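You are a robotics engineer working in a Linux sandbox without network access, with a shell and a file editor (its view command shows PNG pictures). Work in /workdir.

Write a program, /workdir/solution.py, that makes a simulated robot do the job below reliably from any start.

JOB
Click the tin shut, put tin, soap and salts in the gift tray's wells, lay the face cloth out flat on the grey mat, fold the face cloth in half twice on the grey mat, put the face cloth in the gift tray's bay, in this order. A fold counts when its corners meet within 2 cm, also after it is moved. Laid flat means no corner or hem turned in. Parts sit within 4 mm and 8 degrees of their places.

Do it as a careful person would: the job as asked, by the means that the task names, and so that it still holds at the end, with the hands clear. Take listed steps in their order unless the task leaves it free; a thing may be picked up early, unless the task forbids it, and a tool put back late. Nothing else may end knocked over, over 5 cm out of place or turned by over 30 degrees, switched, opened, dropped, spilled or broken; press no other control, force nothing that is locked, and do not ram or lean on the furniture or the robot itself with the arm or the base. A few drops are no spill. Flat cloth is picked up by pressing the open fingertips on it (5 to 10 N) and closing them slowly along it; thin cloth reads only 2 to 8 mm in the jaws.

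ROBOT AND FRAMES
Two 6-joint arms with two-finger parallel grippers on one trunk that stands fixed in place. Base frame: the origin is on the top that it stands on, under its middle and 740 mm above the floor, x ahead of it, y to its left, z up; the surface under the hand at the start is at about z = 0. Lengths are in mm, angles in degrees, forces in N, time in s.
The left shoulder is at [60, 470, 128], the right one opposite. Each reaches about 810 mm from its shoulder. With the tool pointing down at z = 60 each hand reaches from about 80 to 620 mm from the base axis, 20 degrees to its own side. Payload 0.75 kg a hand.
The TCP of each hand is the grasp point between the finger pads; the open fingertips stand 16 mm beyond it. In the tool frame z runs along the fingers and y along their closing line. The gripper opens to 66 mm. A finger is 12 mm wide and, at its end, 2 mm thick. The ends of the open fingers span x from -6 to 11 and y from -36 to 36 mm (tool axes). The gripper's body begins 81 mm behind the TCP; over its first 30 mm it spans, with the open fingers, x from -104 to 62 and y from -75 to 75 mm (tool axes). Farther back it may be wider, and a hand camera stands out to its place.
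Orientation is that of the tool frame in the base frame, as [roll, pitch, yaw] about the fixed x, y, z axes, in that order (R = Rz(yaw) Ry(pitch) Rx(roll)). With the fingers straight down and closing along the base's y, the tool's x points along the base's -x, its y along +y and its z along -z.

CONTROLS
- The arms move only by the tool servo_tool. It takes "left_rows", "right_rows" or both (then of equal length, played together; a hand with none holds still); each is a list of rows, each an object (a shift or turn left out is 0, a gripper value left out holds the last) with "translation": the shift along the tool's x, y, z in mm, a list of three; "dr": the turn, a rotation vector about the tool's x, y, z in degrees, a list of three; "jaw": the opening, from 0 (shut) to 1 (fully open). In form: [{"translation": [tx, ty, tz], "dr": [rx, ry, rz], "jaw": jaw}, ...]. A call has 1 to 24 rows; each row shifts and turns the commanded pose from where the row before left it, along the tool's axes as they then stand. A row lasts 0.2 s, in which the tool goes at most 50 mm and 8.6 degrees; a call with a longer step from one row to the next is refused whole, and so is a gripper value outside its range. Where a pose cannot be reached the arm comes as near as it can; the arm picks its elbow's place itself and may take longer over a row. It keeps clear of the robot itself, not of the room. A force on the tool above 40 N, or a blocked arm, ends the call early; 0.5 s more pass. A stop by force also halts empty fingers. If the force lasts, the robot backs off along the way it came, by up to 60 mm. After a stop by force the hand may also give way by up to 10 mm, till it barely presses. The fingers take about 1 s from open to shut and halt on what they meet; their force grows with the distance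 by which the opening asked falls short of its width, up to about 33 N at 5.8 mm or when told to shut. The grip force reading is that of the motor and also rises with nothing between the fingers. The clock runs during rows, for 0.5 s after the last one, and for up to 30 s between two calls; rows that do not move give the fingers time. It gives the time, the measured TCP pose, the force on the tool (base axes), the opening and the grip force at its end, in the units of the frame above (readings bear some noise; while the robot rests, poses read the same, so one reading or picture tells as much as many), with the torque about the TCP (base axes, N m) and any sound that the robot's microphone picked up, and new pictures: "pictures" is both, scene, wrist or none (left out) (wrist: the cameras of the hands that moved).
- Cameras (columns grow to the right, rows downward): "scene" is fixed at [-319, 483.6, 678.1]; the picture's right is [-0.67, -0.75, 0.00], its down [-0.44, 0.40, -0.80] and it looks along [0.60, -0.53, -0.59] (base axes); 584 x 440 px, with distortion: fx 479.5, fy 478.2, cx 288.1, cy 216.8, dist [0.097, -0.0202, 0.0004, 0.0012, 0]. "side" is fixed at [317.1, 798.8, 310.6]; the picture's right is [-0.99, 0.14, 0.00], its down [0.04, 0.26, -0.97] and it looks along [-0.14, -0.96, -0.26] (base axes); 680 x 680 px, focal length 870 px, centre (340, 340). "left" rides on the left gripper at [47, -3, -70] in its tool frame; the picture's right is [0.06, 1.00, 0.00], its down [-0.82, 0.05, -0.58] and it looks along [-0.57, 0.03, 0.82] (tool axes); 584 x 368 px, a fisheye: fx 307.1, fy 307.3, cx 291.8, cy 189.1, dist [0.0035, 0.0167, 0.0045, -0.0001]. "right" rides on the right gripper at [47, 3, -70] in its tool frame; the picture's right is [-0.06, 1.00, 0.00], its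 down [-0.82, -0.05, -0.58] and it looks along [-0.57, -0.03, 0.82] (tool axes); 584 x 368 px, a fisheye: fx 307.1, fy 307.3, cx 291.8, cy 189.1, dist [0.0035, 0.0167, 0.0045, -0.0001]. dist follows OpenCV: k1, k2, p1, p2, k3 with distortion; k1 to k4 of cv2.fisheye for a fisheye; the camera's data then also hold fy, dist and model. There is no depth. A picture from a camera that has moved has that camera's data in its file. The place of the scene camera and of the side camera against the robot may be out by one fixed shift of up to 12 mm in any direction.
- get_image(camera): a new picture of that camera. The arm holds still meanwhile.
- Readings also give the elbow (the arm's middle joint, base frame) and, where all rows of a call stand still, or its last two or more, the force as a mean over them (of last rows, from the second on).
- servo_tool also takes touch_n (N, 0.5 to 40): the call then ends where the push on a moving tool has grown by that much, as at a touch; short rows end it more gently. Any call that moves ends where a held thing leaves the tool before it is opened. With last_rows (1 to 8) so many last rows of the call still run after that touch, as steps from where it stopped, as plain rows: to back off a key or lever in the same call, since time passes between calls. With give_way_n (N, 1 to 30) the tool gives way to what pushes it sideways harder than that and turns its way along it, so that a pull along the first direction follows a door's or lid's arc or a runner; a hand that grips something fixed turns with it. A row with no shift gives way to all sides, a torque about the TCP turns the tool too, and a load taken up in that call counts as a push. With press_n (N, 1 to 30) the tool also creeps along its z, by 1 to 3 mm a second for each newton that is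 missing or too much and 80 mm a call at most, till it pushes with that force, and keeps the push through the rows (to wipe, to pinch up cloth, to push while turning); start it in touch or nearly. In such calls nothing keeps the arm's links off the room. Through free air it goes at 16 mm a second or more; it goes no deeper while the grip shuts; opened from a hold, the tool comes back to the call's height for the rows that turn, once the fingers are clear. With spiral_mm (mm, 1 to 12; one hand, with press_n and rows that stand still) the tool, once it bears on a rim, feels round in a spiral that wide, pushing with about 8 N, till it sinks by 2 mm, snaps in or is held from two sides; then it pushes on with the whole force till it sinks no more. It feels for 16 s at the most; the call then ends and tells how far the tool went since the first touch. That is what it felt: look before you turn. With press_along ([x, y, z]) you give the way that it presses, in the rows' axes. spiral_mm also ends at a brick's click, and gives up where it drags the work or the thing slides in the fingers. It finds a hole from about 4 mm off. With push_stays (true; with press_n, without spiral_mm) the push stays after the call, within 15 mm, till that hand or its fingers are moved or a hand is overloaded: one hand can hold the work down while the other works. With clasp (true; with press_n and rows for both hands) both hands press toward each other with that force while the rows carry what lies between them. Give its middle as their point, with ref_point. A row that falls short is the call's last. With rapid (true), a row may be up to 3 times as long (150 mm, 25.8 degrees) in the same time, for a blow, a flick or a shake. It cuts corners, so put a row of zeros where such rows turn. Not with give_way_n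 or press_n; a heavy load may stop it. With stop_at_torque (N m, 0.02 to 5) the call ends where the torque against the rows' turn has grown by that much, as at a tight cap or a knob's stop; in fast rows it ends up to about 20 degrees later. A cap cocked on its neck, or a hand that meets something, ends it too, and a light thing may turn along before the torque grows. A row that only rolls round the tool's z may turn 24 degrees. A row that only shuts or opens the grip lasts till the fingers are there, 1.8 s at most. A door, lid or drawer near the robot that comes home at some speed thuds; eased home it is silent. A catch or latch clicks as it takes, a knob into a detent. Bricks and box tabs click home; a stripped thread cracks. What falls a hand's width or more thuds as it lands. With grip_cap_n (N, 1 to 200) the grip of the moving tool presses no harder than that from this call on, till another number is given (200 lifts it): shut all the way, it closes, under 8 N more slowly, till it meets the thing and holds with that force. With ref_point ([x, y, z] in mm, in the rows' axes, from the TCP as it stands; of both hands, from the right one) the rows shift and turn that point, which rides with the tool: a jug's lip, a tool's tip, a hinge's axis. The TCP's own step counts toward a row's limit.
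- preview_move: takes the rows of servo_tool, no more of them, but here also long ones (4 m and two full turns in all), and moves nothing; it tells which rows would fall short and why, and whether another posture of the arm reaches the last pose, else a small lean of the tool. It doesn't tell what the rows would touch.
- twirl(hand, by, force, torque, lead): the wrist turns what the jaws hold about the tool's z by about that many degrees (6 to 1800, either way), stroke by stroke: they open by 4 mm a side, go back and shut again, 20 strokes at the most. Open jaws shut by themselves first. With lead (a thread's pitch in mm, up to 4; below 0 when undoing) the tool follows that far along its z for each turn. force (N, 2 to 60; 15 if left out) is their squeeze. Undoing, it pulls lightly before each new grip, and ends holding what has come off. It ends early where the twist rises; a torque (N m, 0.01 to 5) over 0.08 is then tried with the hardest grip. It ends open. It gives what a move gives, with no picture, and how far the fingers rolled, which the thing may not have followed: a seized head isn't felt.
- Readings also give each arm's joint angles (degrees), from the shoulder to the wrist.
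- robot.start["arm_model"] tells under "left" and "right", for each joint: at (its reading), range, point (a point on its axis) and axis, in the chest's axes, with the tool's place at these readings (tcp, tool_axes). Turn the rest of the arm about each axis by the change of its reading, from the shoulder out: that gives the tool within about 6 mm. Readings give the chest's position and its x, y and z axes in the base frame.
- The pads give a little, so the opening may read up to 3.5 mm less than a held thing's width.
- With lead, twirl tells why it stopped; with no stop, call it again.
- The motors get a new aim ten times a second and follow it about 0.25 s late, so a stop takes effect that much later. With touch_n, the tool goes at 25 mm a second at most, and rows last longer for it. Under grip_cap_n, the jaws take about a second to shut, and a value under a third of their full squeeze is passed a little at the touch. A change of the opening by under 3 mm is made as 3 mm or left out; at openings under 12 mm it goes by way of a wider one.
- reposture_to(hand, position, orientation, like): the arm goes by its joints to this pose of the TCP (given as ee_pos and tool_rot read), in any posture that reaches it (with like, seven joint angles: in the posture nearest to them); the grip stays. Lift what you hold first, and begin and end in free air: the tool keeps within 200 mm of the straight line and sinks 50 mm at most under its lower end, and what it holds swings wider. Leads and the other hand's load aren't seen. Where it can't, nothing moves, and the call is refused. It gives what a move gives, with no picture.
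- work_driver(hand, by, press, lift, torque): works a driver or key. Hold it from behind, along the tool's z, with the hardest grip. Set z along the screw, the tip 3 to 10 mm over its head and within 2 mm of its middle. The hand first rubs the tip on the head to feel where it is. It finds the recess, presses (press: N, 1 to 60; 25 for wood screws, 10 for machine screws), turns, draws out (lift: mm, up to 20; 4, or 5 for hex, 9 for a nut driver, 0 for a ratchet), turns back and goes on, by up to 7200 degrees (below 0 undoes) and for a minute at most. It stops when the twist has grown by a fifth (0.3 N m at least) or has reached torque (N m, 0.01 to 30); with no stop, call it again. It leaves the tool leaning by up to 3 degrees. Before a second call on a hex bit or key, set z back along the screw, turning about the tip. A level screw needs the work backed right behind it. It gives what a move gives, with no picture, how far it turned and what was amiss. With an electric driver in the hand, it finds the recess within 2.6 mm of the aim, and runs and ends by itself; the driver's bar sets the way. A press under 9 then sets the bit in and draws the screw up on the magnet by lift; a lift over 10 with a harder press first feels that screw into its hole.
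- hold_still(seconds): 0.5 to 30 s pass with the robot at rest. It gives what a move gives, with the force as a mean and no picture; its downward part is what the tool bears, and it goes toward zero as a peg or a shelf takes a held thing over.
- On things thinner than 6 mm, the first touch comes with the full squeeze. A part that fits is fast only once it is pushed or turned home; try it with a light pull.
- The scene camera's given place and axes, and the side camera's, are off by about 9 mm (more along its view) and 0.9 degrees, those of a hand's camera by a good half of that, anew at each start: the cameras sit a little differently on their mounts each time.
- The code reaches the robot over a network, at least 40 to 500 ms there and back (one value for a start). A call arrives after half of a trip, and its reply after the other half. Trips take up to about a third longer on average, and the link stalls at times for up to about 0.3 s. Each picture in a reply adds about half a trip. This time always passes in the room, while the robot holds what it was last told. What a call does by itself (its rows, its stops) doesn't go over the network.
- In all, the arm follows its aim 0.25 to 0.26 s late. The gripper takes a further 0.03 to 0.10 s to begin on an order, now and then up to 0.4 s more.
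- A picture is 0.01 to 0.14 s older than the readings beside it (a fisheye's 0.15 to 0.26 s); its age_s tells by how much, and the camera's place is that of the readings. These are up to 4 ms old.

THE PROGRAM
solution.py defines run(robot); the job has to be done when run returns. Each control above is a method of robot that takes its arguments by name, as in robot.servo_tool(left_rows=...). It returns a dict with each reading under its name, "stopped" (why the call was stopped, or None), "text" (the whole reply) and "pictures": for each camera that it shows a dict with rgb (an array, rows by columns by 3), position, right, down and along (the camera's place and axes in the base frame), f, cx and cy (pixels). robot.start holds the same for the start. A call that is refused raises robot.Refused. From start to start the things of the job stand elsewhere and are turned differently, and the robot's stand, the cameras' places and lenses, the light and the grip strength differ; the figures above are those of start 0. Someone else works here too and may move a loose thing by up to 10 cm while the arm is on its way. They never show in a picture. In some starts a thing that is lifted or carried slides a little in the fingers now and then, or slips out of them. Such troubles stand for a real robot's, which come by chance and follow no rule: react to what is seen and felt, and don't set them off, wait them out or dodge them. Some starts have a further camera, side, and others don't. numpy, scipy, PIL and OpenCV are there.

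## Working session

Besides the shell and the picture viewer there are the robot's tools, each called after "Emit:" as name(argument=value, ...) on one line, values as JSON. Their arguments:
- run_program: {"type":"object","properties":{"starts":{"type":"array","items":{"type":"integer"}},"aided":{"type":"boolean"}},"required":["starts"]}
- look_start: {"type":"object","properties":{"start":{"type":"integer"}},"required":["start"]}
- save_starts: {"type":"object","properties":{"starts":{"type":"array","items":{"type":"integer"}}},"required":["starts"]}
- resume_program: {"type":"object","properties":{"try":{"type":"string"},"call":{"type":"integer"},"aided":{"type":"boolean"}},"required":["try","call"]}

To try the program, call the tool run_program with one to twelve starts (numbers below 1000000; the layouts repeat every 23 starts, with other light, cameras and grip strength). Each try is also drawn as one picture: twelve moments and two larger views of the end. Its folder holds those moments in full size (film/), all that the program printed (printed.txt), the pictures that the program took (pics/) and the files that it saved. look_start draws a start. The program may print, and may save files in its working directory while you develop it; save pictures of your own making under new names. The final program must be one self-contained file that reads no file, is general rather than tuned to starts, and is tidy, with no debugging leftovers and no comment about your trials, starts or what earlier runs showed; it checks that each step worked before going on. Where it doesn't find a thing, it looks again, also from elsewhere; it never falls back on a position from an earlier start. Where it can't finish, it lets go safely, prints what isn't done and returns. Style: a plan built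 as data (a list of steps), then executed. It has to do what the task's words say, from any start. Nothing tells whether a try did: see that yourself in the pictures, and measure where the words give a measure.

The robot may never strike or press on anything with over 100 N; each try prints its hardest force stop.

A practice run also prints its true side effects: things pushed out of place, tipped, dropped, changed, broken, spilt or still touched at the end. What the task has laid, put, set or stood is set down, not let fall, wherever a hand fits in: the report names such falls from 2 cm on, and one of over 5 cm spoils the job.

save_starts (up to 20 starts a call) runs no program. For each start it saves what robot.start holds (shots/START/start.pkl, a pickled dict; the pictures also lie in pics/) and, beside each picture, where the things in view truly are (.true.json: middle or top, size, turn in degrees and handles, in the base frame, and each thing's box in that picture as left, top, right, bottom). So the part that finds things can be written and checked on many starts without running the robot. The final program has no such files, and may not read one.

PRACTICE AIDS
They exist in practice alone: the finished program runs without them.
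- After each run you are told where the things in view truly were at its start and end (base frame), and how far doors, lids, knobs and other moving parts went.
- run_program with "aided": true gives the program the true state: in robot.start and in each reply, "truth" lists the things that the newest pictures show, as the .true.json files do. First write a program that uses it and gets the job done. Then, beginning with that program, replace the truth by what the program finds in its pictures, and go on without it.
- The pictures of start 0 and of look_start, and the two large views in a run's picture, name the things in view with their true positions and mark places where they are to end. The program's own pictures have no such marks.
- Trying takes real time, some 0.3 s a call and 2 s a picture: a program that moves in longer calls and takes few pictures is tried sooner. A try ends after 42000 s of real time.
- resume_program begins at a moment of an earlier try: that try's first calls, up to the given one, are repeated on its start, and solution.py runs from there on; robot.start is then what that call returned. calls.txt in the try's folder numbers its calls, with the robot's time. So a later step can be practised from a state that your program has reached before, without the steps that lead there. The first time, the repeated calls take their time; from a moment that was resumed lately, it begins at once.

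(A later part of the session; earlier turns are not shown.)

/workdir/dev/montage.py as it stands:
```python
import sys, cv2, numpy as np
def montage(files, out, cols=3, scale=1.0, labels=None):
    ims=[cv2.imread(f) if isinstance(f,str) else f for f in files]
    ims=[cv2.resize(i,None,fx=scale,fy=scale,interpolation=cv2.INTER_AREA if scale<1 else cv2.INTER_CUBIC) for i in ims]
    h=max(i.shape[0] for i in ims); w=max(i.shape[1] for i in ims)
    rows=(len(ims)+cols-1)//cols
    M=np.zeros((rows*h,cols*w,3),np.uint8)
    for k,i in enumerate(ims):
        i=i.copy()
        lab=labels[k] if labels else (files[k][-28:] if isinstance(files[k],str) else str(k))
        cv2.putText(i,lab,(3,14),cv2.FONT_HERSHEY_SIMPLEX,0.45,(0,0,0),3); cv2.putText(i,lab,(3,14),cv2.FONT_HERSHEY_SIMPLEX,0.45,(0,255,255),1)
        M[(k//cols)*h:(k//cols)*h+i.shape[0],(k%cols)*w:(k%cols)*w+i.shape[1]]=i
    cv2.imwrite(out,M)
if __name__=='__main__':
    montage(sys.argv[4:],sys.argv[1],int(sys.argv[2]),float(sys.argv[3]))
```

View /workdir/tmp/m1.png

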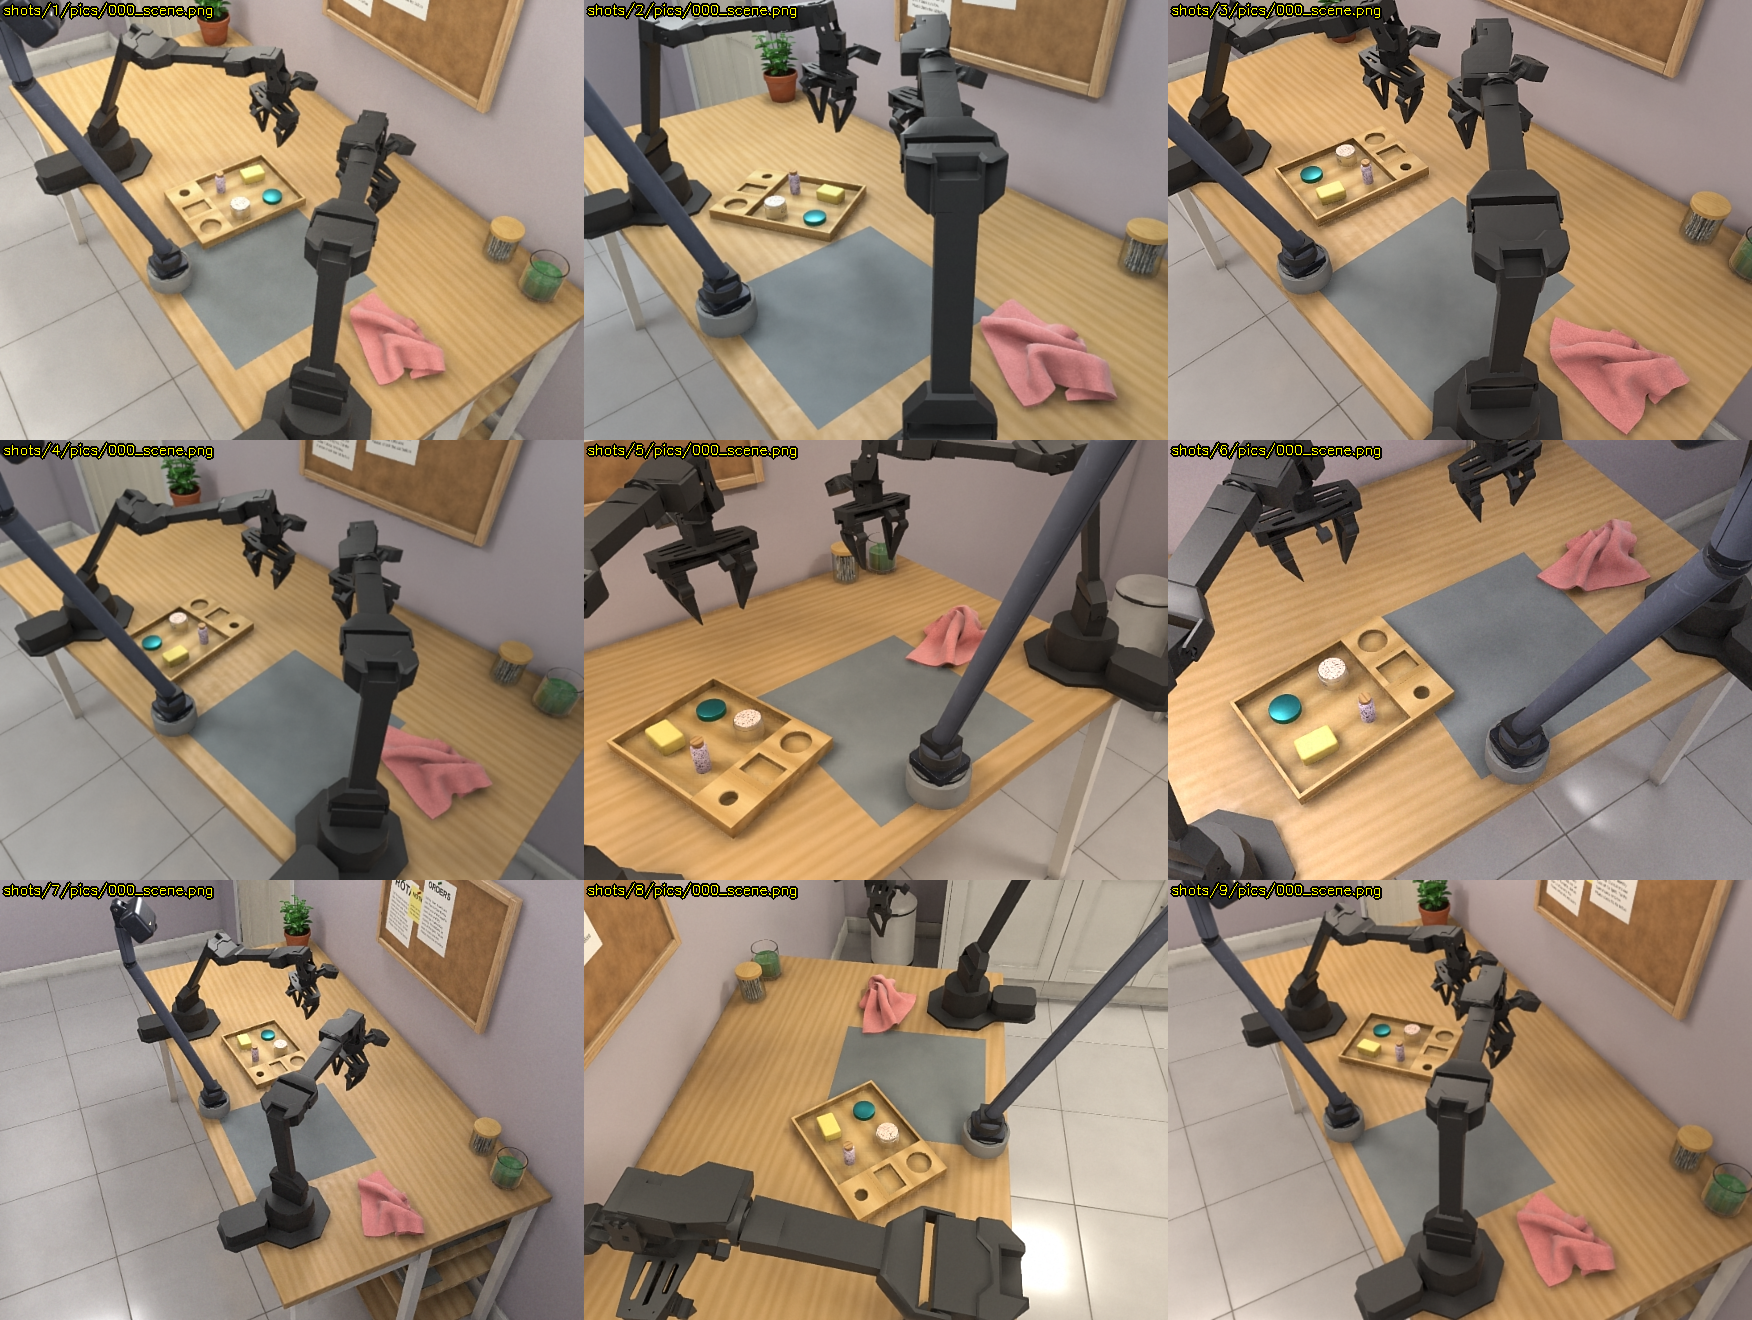

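View /workdir/tmp/m2.png

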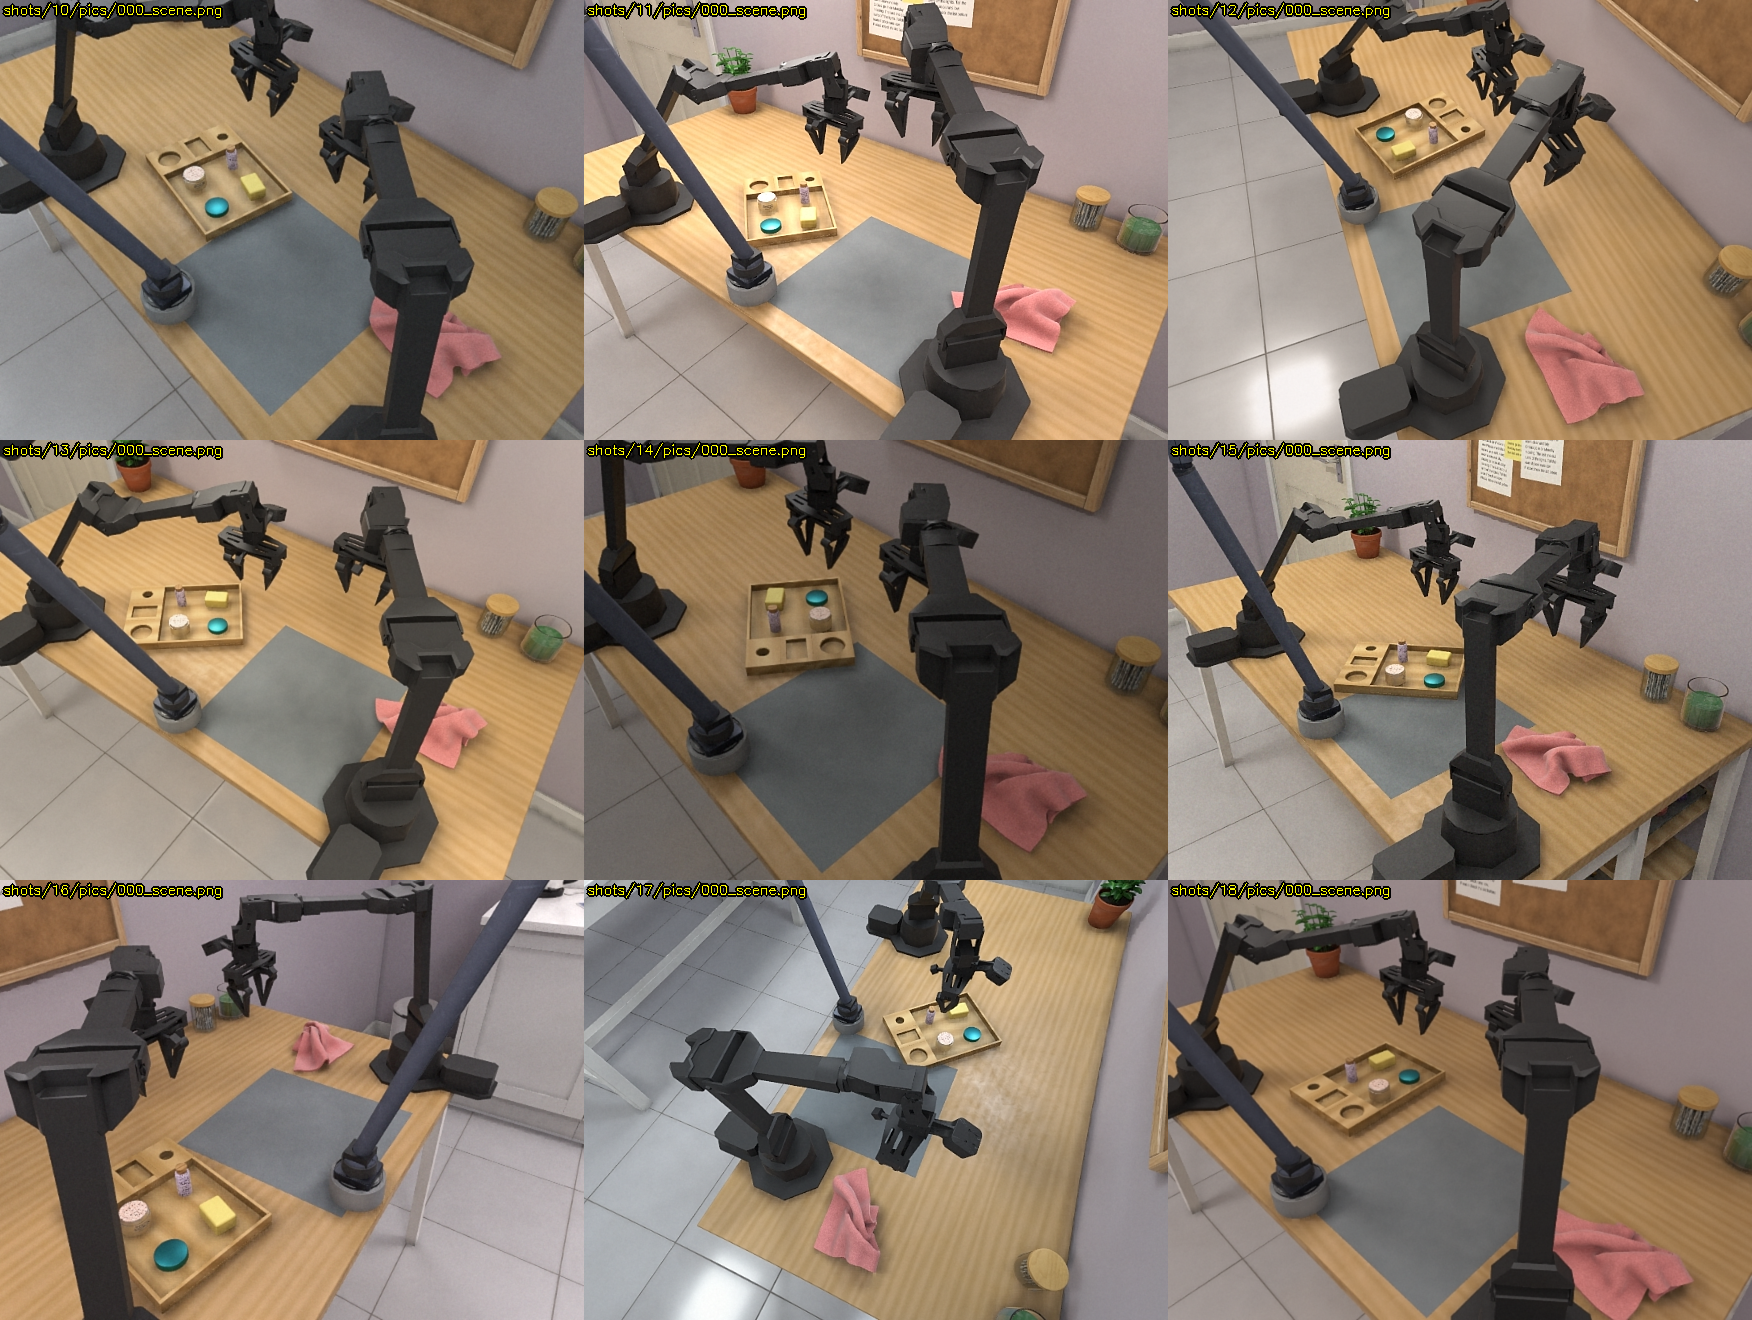

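```bash
cd /workdir; python3 dev/montage.py tmp/m1.png 3 0.9 shots/{1,2,3,8,10,15}/pics/000_side.png
python3 dev/montage.py tmp/m2.png 3 1.0 shots/{1,2,3,8,15,17}/pics/000_right.png shots/{1,15,17}/pics/000_left.png
```

```text
(no output)
```

View /workdir/tmp/m1.png

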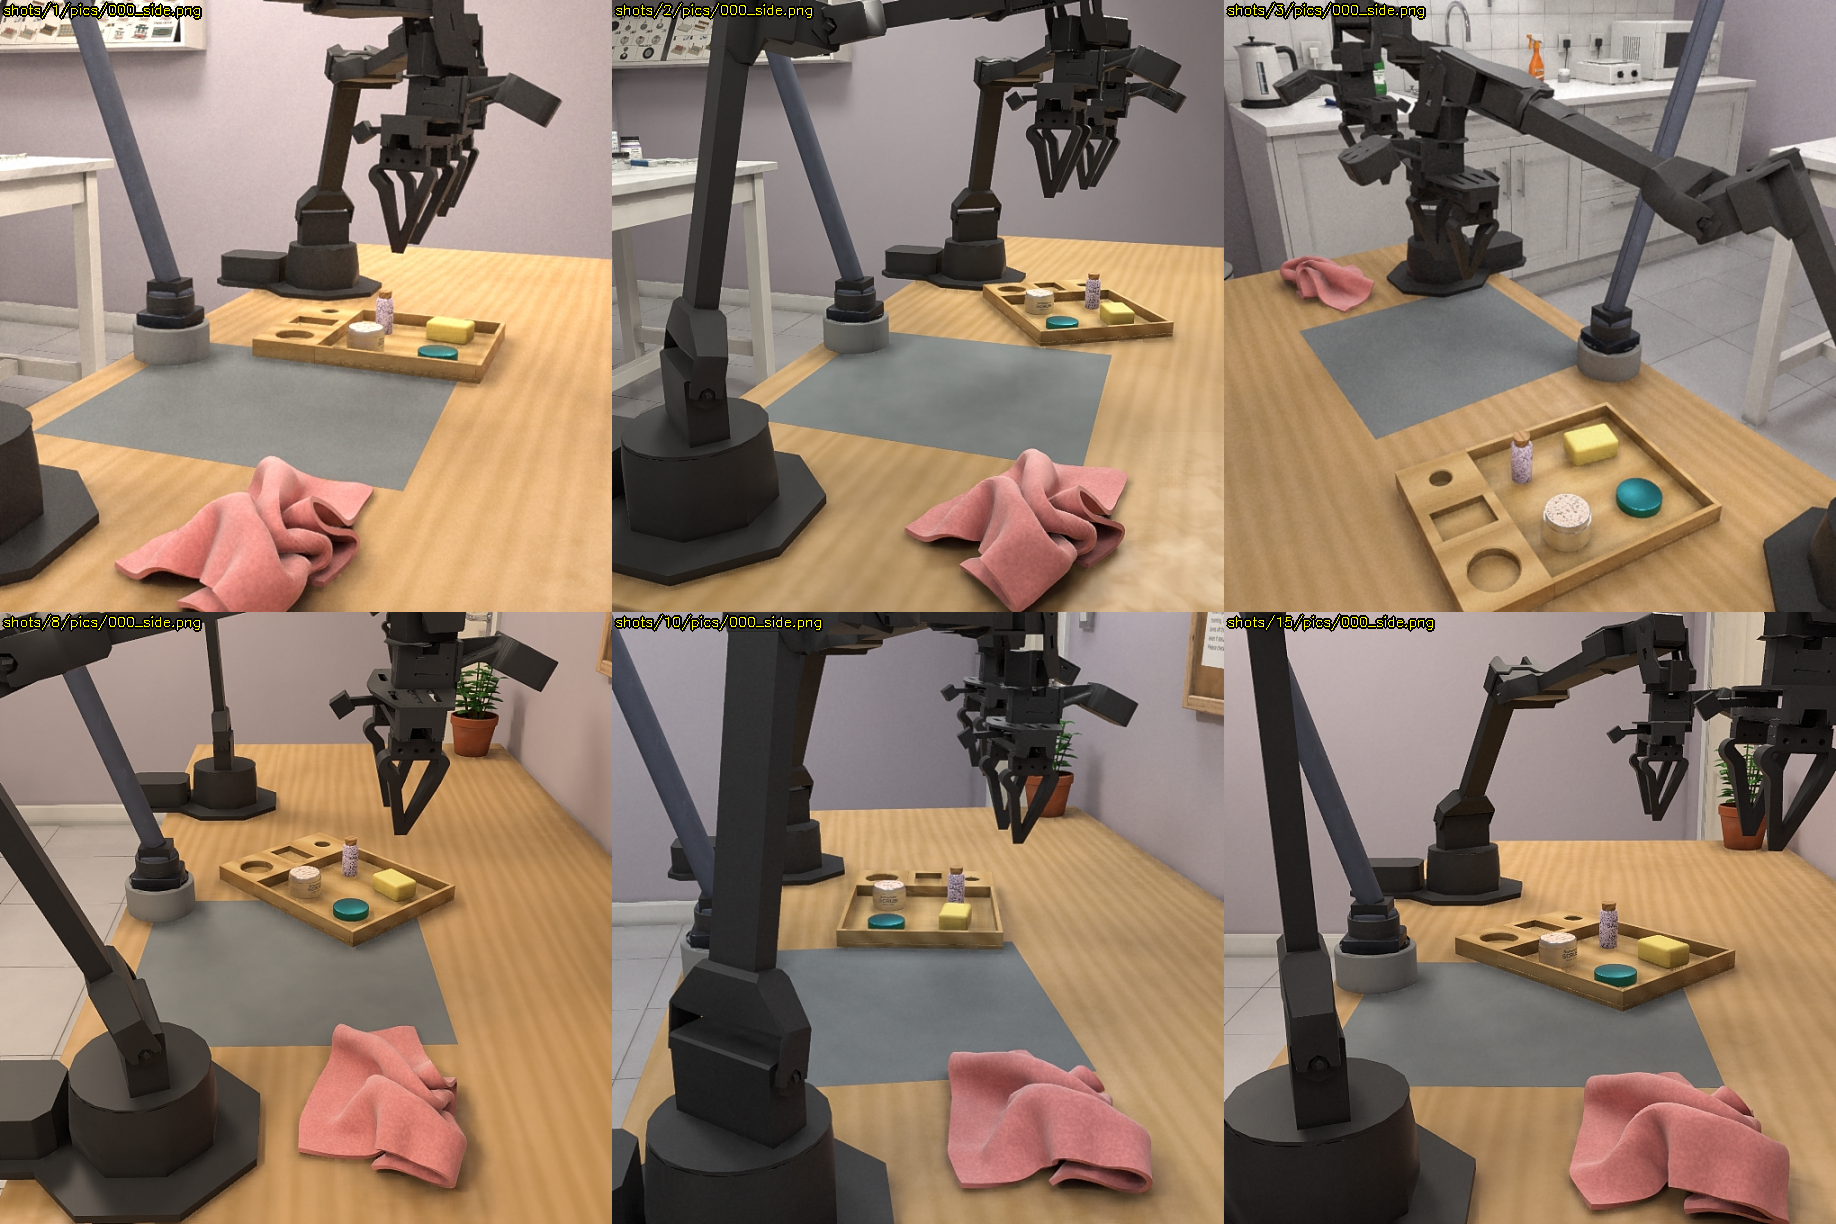

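View /workdir/tmp/m2.png

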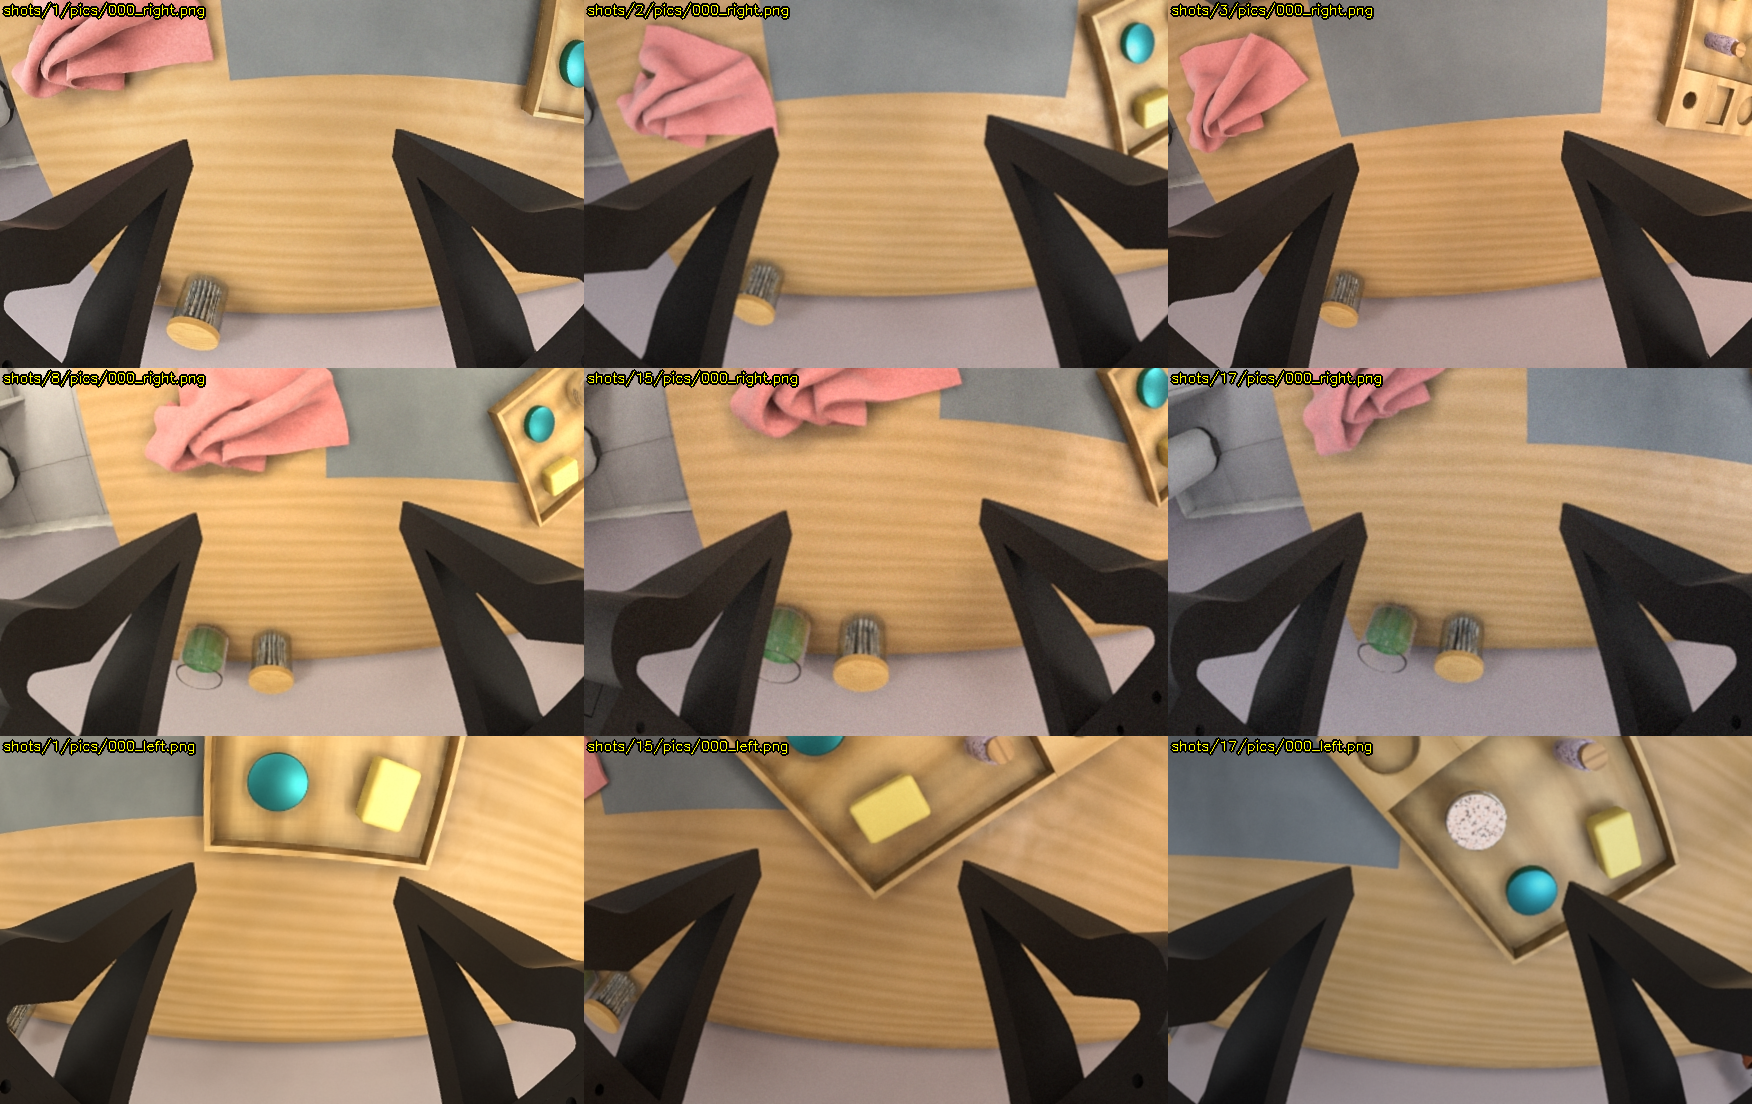

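```bash
cd /workdir; cat > dev/xlib.py <<'E'
import numpy as np, pickle, time, os
from scipy.spatial.transform import Rotation as Rot
def rpy(r): return Rot.from_euler('xyz', r, degrees=True).as_matrix()
def rv(v): return Rot.from_rotvec(np.radians(v)).as_matrix()
def tool(yaw=0., tilt=0., roll=0.):
    """yaw: direction the camera looks (tool -x); tilt>0: fingers lean toward yaw direction"""
    return rv([0,0,yaw]) @ rv([0,-tilt,0]) @ rv([roll,0,0]) @ np.diag([-1.,1,-1])
class X:
    def __init__(s, robot):
        s.r=robot; s.last=robot.start; s.log=[]
        s.cmd={h:s.pose(h) for h in ('left','right')}
        s.rec('start',robot.start,{})
    def pose(s,h): return np.array(s.last[h+'_ee_pos'],float), rpy(s.last[h+'_tool_rot'])
    def rec(s,name,out,kw):
        s.last=out if 'left_ee_pos' in out else s.last
        s.log.append(dict(name=name,kw=kw,out=out,cmd={h:(p.copy(),R.copy()) for h,(p,R) in s.cmd.items()},wall=time.time()))
    def call(s,name,**kw):
        out=getattr(s.r,name)(**kw); s.rec(name,out,kw); return out
    def rows(s,h,path,jaws=None):
        p,R=s.cmd[h]; rows=[]
        for i,(p1,R1) in enumerate(path):
            row={'translation':[float(v) for v in R.T@(p1-p)],'dr':[float(v) for v in np.degrees(Rot.from_matrix(R.T@R1).as_rotvec())]}
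            if jaws is not None and jaws[i] is not None: row['jaw']=float(jaws[i])
            rows.append(row); p,R=p1,R1
        s.cmd[h]=(p,R); return rows
    def line(s,h,p1,R1,n):
        p,R=s.cmd[h]; w=Rot.from_matrix(R.T@R1).as_rotvec()
        return [(p+(np.array(p1,float)-p)*t, R@Rot.from_rotvec(w*t).as_matrix()) for t in np.arange(1,n+1)/n]
    def go(s,step=35,hold=1,jaw=None,n=None,left=None,right=None,**kw):
        tg={h:v for h,v in (('left',left),('right',right)) if v is not None}
        tg={h:(np.array(v[0],float),v[1] if v[1] is not None else s.cmd[h][1]) for h,v in tg.items()}
        if n is None:
            n=1
            for h,(p1,R1) in tg.items():
                p,R=s.cmd[h]
                n=max(n,int(np.ceil(np.linalg.norm(p1-p)/step)),int(np.ceil(np.degrees(Rot.from_matrix(R.T@R1).magnitude())/8)))
        paths={h:s.line(h,p1,R1,n)+[(p1,R1)]*hold for h,(p1,R1) in tg.items()}
        return s.play(paths,jaw=jaw,**kw)
    def play(s,paths,jaw=None,**kw):
        N=len(next(iter(paths.values())))
        for i in range(0,N,24):
            k=dict(kw)
            if i+24<N: k.pop('pictures',None)
            for h,pa in paths.items():
                j=jaw.get(h) if isinstance(jaw,dict) else jaw
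                k[h+'_rows']=s.rows(h,pa[i:i+24],j[i:i+24] if isinstance(j,(list,np.ndarray)) else [j]*24)
            out=s.call('servo_tool',**k)
            for h in paths:
                p,R=s.pose(h); pc,Rc=s.cmd[h]
                print(len(s.log)-1,h,'t',out['time_s'],'cmd',pc.round(1),'err',(p-pc).round(1),'rot',np.degrees(Rot.from_matrix(R@Rc.T).as_rotvec()).round(1),'F',out[h+'_ft_force'],'gap',out[h+'_finger_gap'],out[h+'_grasp_force'],out['stopped'] or '',flush=True)
            if out['stopped']: break
        return out
    def save(s,name='log.pkl'):
        pickle.dump(s.log,open(name,'wb'))
E
cat > dev/e1.py <<'E'
def run(robot):
    x=X(robot); t0=time.time()
    try:
        T={t['name']:t for t in robot.start['truth']} if isinstance(robot.start['truth'],list) else robot.start['truth']
        print(robot.start['truth'])
        c=np.array(T['gift tray']['centre']); c[2]=0
        m=np.array(T['grey mat']['top'])
        def view(c,yaw,tilt,d):
            R=tool(yaw,tilt); al=R@np.array([-0.45,0,0.89]); cam=c-al*d
            return cam-R@np.array([47,0,-70.]),R
        out=x.go(right=(view(np.array([283,-546,0.]),-20,-15,330)),pictures='wrist'); print(out['text']); print(out.keys())
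        for yaw,tilt,d in [(-50,-20,350),(-50,-20,250),(0,-20,300),(-90,-20,300),(-140,-20,300),(-140,0,230),(-90,0,230),(-50,0,230),(0,0,230),(40,0,230),(40,0,180),(-50,0,180),(-50,20,260)]:
            x.go(left=view(c,yaw,tilt,d),pictures='wrist')
        x.go(left=([250,330,250],tool(-30)))
        for yaw,tilt,d in [(60,-20,400),(0,-20,400),(110,-20,400),(60,0,330),(60,-20,330)]:
            x.go(right=view(m,yaw,tilt,d),pictures='wrist')
        x.go(right=([200,-160,60],tool(60)),pictures='wrist')
        out=x.go(right=([200,-160,-10],tool(60)),touch_n=5,pictures='both',step=5); print(out['text'])
        x.cmd['right']=x.pose('right')
        out=x.go(right=([200,-160,60],tool(60))); print(out['text'])
    finally:
        x.save(); print('wall',time.time()-t0)
E
cat dev/xlib.py dev/e1.py > solution.py
```

```text
(no output)
```

Emit:
run_program(starts=[0], aided=true)

```text
start 0: the program ran to its end; ended at 50 s after 23 calls; force stops 0; side effects: none; picture: runs/002_start0/film.png
truly, at the start (base frame, mm): scrub tin middle [314.0, 137.0, 23.0], turned 147.0 degrees; soap bar middle [282.0, 269.0, 20.0], turned 139.0 degrees; bath salt tube middle [228.0, 189.0, 37.0], turned 147.0 degrees; tin lid middle [364.0, 220.0, 12.0], turned 147.0 degrees; face cloth middle [283.0, -546.0, 22.0], its own corners [[252.0, -615.0, 6.0], [335.0, -558.0, 3.0], [316.0, -409.0, 3.0], [188.0, -594.0, 5.0]], 33% lying open; grey mat top [185.0, -160.0, 0.0], turned 90.0 degrees; gift tray's bay top [300.0, 209.0, 6.0], turned 147.0 degrees; gift tray middle [278.0, 174.0, 12.0], turned 147.0 degrees
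truly, at the end (base frame, mm): scrub tin middle [314.0, 137.0, 23.0], turned 147.0 degrees; soap bar middle [282.0, 269.0, 20.0], turned 139.0 degrees; bath salt tube middle [228.0, 189.0, 37.0], turned 147.0 degrees; tin lid middle [364.0, 220.0, 12.0], turned 147.0 degrees; face cloth middle [283.0, -546.0, 22.0], its own corners [[252.0, -615.0, 6.0], [335.0, -558.0, 3.0], [316.0, -409.0, 3.0], [188.0, -594.0, 5.0]], 33% lying open; grey mat top [185.0, -160.0, 0.0], turned 90.0 degrees; gift tray's bay top [300.0, 209.0, 6.0], turned 147.0 degrees; gift tray middle [278.0, 174.0, 12.0], turned 147.0 degrees
 314.2] err [ 1.7  2.8 -3.3] rot [-0.6  0.1 -0.5] F [3.0, 8.4, 5.5] gap 66.1 0.2 
19 right t 42.2 cmd [ 134.2 -247.9  223.7] err [ 0.9 -1.5  0.7] rot [-0.4 -0.3 -0.1] F [1.9, 5.3, 3.7] gap 66.1 0.1 
20 right t 43.6 cmd [ 175.6 -176.3  244.9] err [-0.4 -2.7 -1.1] rot [ 0.1 -0.4 -0.1] F [-2.5, -5.3, -3.6] gap 66.1 0.1 
21 right t 45.6 cmd [ 200. -160.   60.] err [1.6 2.5 3.8] rot [ 0.4 -0.3  0.2] F [-0.6, 0.8, 2.9] gap 66.1 0.1 
22 right t 48.5 cmd [ 200. -160.  -10.] err [ 1.   0.9 27.6] rot [ 0.3 -0.3 -0.1] F [-0.8, -0.9, -0.6] gap 66.1 0.0 stopped in row 12 (right hand): the force on the tool changed by as much as was asked; the commanded pose now lies on the row's line, as far along as the tool got
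time_s: 48.5
left_ee_pos: [249.4, 330.9, 252.0]
left_tool_rot: [-179.6, 0.4, 149.9]
left_ft_force: [-1.7, 0.6, -0.7]
left_ft_torque: [0.02, -0.09, -0.01]
left_finger_gap: 66.1
left_grasp_force: 0.1
left_joint angles: [36.0, -23.5, 0.0, 108.8, 0.4, 94.4, 5.9]
left_elbow: [7.1, 508.0, 427.0]
right_ee_pos: [201.0, -159.1, 17.6]
right_tool_rot: [-179.9, 0.4, -120.1]
right_ft_force: [-0.8, -0.9, -0.6]
right_ft_torque: [0.32, -0.03, -0.09]
right_finger_gap: 66.1
right_grasp_force: 0.0
right_joint angles: [65.7, 10.3, 0.0, 120.3, -0.2, 49.0, 5.9]
right_elbow: [105.9, -367.9, 412.0]
right joints allow a turn about the tool's z of: [170.0, -180.0]
chest position: [0.0, -0.0, 128.0]
chest axes: [[1.0, 0.0, 0.0], [0.0, 1.0, 0.0], [0.0, 0.0, 1.0]]
stopped in row 12 (right hand): the force on the tool changed by as much as was asked; the commanded pose now lies on the row's line, as far along as the tool got
23 right t 49.8 cmd [ 200. -160.   60.] err [-0.7 -3.5 -7.2] rot [-1.2  0.3  0. ] F [-0.4, 0.6, -5.8] gap 66.1 0.1 
time_s: 49.8
left_ee_pos: [249.5, 330.8, 252.0]
left_tool_rot: [-179.6, 0.4, 149.9]
left_ft_force: [-2.0, 1.0, -1.1]
left_ft_torque: [-0.02, -0.07, 0.0]
left_finger_gap: 66.1
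left_grasp_force: 0.0
left_joint angles: [36.0, -23.5, 0.0, 108.8, 0.4, 94.4, 5.9]
left_elbow: [7.1, 508.0, 427.0]
right_ee_pos: [199.3, -163.5, 52.8]
right_tool_rot: [-179.6, -1.2, -120.0]
right_ft_force: [-0.4, 0.6, -5.8]
right_ft_torque: [0.24, -0.16, 0.0]
right_finger_gap: 66.1
right_grasp_force: 0.1
right_joint angles: [65.7, 6.2, 0.0, 117.6, -0.3, 57.5, 5.8]
right_elbow: [98.0, -386.2, 420.0]
right joints allow a turn about the tool's z of: [170.0, -180.0]
chest position: [0.0, -0.0, 128.0]
chest axes: [[1.0, 0.0, 0.0], [0.0, 1.0, 0.0], [0.0, 0.0, 1.0]]
wall 111.93920040130615
```

```bash
cd /workdir; ls runs/002_start0 runs/002_start0/pics | head -70; cut -c1-260 runs/002_start0/printed.txt | grep -E "^[0-9]+ (left|right)|dict_keys"; head -5 runs/002_start0/calls.txt; python3 dev/montage.py tmp/m1.png 3 1.0 $(ls runs/002_start0/pics/*_left.png | head -12)
```

```text
runs/002_start0:
calls.txt
film
film.png
log.pkl
pics
printed.txt
solution.py

runs/002_start0/pics:
000_left.json
000_left.png
000_right.json
000_right.png
000_scene.json
000_scene.png
000_side.json
000_side.png
001_right.json
001_right.png
002_left.json
002_left.png
003_left.json
003_left.png
005_left.json
005_left.png
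006_left.json
006_left.png
008_left.json
008_left.png
009_left.json
009_left.png
010_left.json
010_left.png
012_left.json
012_left.png
013_left.json
013_left.png
014_left.json
014_left.png
016_left.json
016_left.png
017_left.json
017_left.png
018_left.json
018_left.png
021_right.json
021_right.png
022_right.json
022_right.png
024_right.json
024_right.png
025_right.json
025_right.png
027_right.json
027_right.png
028_right.json
028_right.png
029_right.json
029_right.png
029_scene.json
029_scene.png
1 right t 2.8 cmd [ 245.3 -532.3  242.3] err [-2.1  0.7  0.1] rot [ 1.  -0.4  0.1] F [-0.3, 1.2, 1.9] gap 66.1 0.0 
dict_keys(['stopped', 'text', 'time_s', 'left_ee_pos', 'left_tool_rot', 'left_ft_force', 'left_ft_torque', 'left_finger_gap', 'left_grasp_force', 'left_joint angles', 'left_elbow', 'right_ee_pos', 'right_tool_rot', 'right_ft_force', 'right_ft_torque', 'right_f
2 left t 5.0 cmd [264.3 190.3 264.7] err [ 2.3 -3.9 -4.3] rot [0.2 0.1 0.3] F [5.2, -7.3, 1.7] gap 66.1 0.1 
3 left t 6.4 cmd [272.  181.2 165.7] err [-0.3  0.3  4.8] rot [-0.7 -0.6  0.2] F [0.0, -0.8, 3.2] gap 66.1 0.1 
4 left t 8.6 cmd [262.7 174.  215.2] err [ 0.7 -1.2 -4.2] rot [ 0.3  0.5 -0.6] F [5.6, -5.7, 2.1] gap 66.1 0.1 
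5 left t 11.8 cmd [278.  189.3 215.2] err [ 1.3 -1.6 -3.7] rot [0.3 0.3 0.2] F [5.3, -8.2, 2.3] gap 66.1 0.0 
6 left t 14.0 cmd [289.7 183.8 215.2] err [ 0.1 -0.8 -2.5] rot [0.5 0.3 0.2] F [2.9, -6.0, 0.9] gap 66.1 0.1 
7 left t 15.4 cmd [321.3 210.3 134.7] err [ 1.7 -1.7  4.7] rot [-0.5 -0.8  0.2] F [-0.4, -0.9, 2.7] gap 66.1 0.1 
8 left t 17.6 cmd [278.  230.5 134.7] err [ 0.  -1.1 -1.5] rot [ 0.1  0.1 -0.3] F [6.1, -6.0, -0.3] gap 66.1 0.0 
9 left t 19.4 cmd [241.7 217.3 134.7] err [ 1.2 -0.4 -3.1] rot [ 0.1  0.1 -0.3] F [3.7, -4.3, -0.1] gap 66.1 0.0 
10 left t 21.6 cmd [221.5 174.  134.7] err [-0.6  3.   0.9] rot [-0.3 -0.3 -0.2] F [-2.6, 5.0, -0.7] gap 66.1 0.0 
11 left t 23.4 cmd [234.7 137.7 134.7] err [-0.   1.3  2.1] rot [-0.3 -0.4 -0.6] F [-3.3, 6.3, -2.7] gap 66.1 0.0 
12 left t 24.6 cmd [252.  152.1  90.2] err [ 0.4 -1.5  6. ] rot [-0.7 -0.6 -0.3] F [0.9, -0.8, 2.6] gap 66.1 0.1 
13 left t 27.8 cmd [256.1 200.   90.2] err [-0.4 -0.7 -2.1] rot [ 0.4  0.1 -0.3] F [4.9, -6.6, -0.1] gap 66.1 0.1 
14 left t 29.2 cmd [200.2 266.7 127.7] err [ 0.4 -0.8  0.9] rot [ 0.1 -0.1 -0.2] F [3.4, -4.5, 1.8] gap 66.1 0.0 
15 left t 31.0 cmd [250. 330. 250.] err [-1.7  0.3  0.4] rot [-0.5 -0.1 -0.3] F [-2.6, 1.9, -3.6] gap 66.1 0.1 
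16 right t 34.0 cmd [ 171.4 -183.5  314.2] err [-0.2 -0.2  0.3] rot [-0.1 -0.4 -0.4] F [-2.5, -6.1, -5.2] gap 66.1 0.0 
17 right t 36.4 cmd [ 157.8 -160.   314.2] err [-0.2  1.6 -2.9] rot [-0.7 -0.2  0.2] F [3.2, 8.0, 5.3] gap 66.1 0.0 
18 right t 40.0 cmd [ 194.3 -185.5  314.2] err [ 1.7  2.8 -3.3] rot [-0.6  0.1 -0.5] F [3.0, 8.4, 5.5] gap 66.1 0.2 
19 right t 42.2 cmd [ 134.2 -247.9  223.7] err [ 0.9 -1.5  0.7] rot [-0.4 -0.3 -0.1] F [1.9, 5.3, 3.7] gap 66.1 0.1 
20 right t 43.6 cmd [ 175.6 -176.3  244.9] err [-0.4 -2.7 -1.1] rot [ 0.1 -0.4 -0.1] F [-2.5, -5.3, -3.6] gap 66.1 0.1 
21 right t 45.6 cmd [ 200. -160.   60.] err [1.6 2.5 3.8] rot [ 0.4 -0.3  0.2] F [-0.6, 0.8, 2.9] gap 66.1 0.1 
22 right t 48.5 cmd [ 200. -160.  -10.] err [ 1.   0.9 27.6] rot [ 0.3 -0.3 -0.1] F [-0.8, -0.9, -0.6] gap 66.1 0.0 stopped in row 12 (right hand): the force on the tool changed by as much as was asked; the commanded pose now lies on the row's line, as far alo
23 right t 49.8 cmd [ 200. -160.   60.] err [-0.7 -3.5 -7.2] rot [-1.2  0.3  0. ] F [-0.4, 0.6, -5.8] gap 66.1 0.1 
1 2.8 s servo_tool
2 5.0 s servo_tool
3 6.4 s servo_tool
4 8.6 s servo_tool
5 11.8 s servo_tool
```

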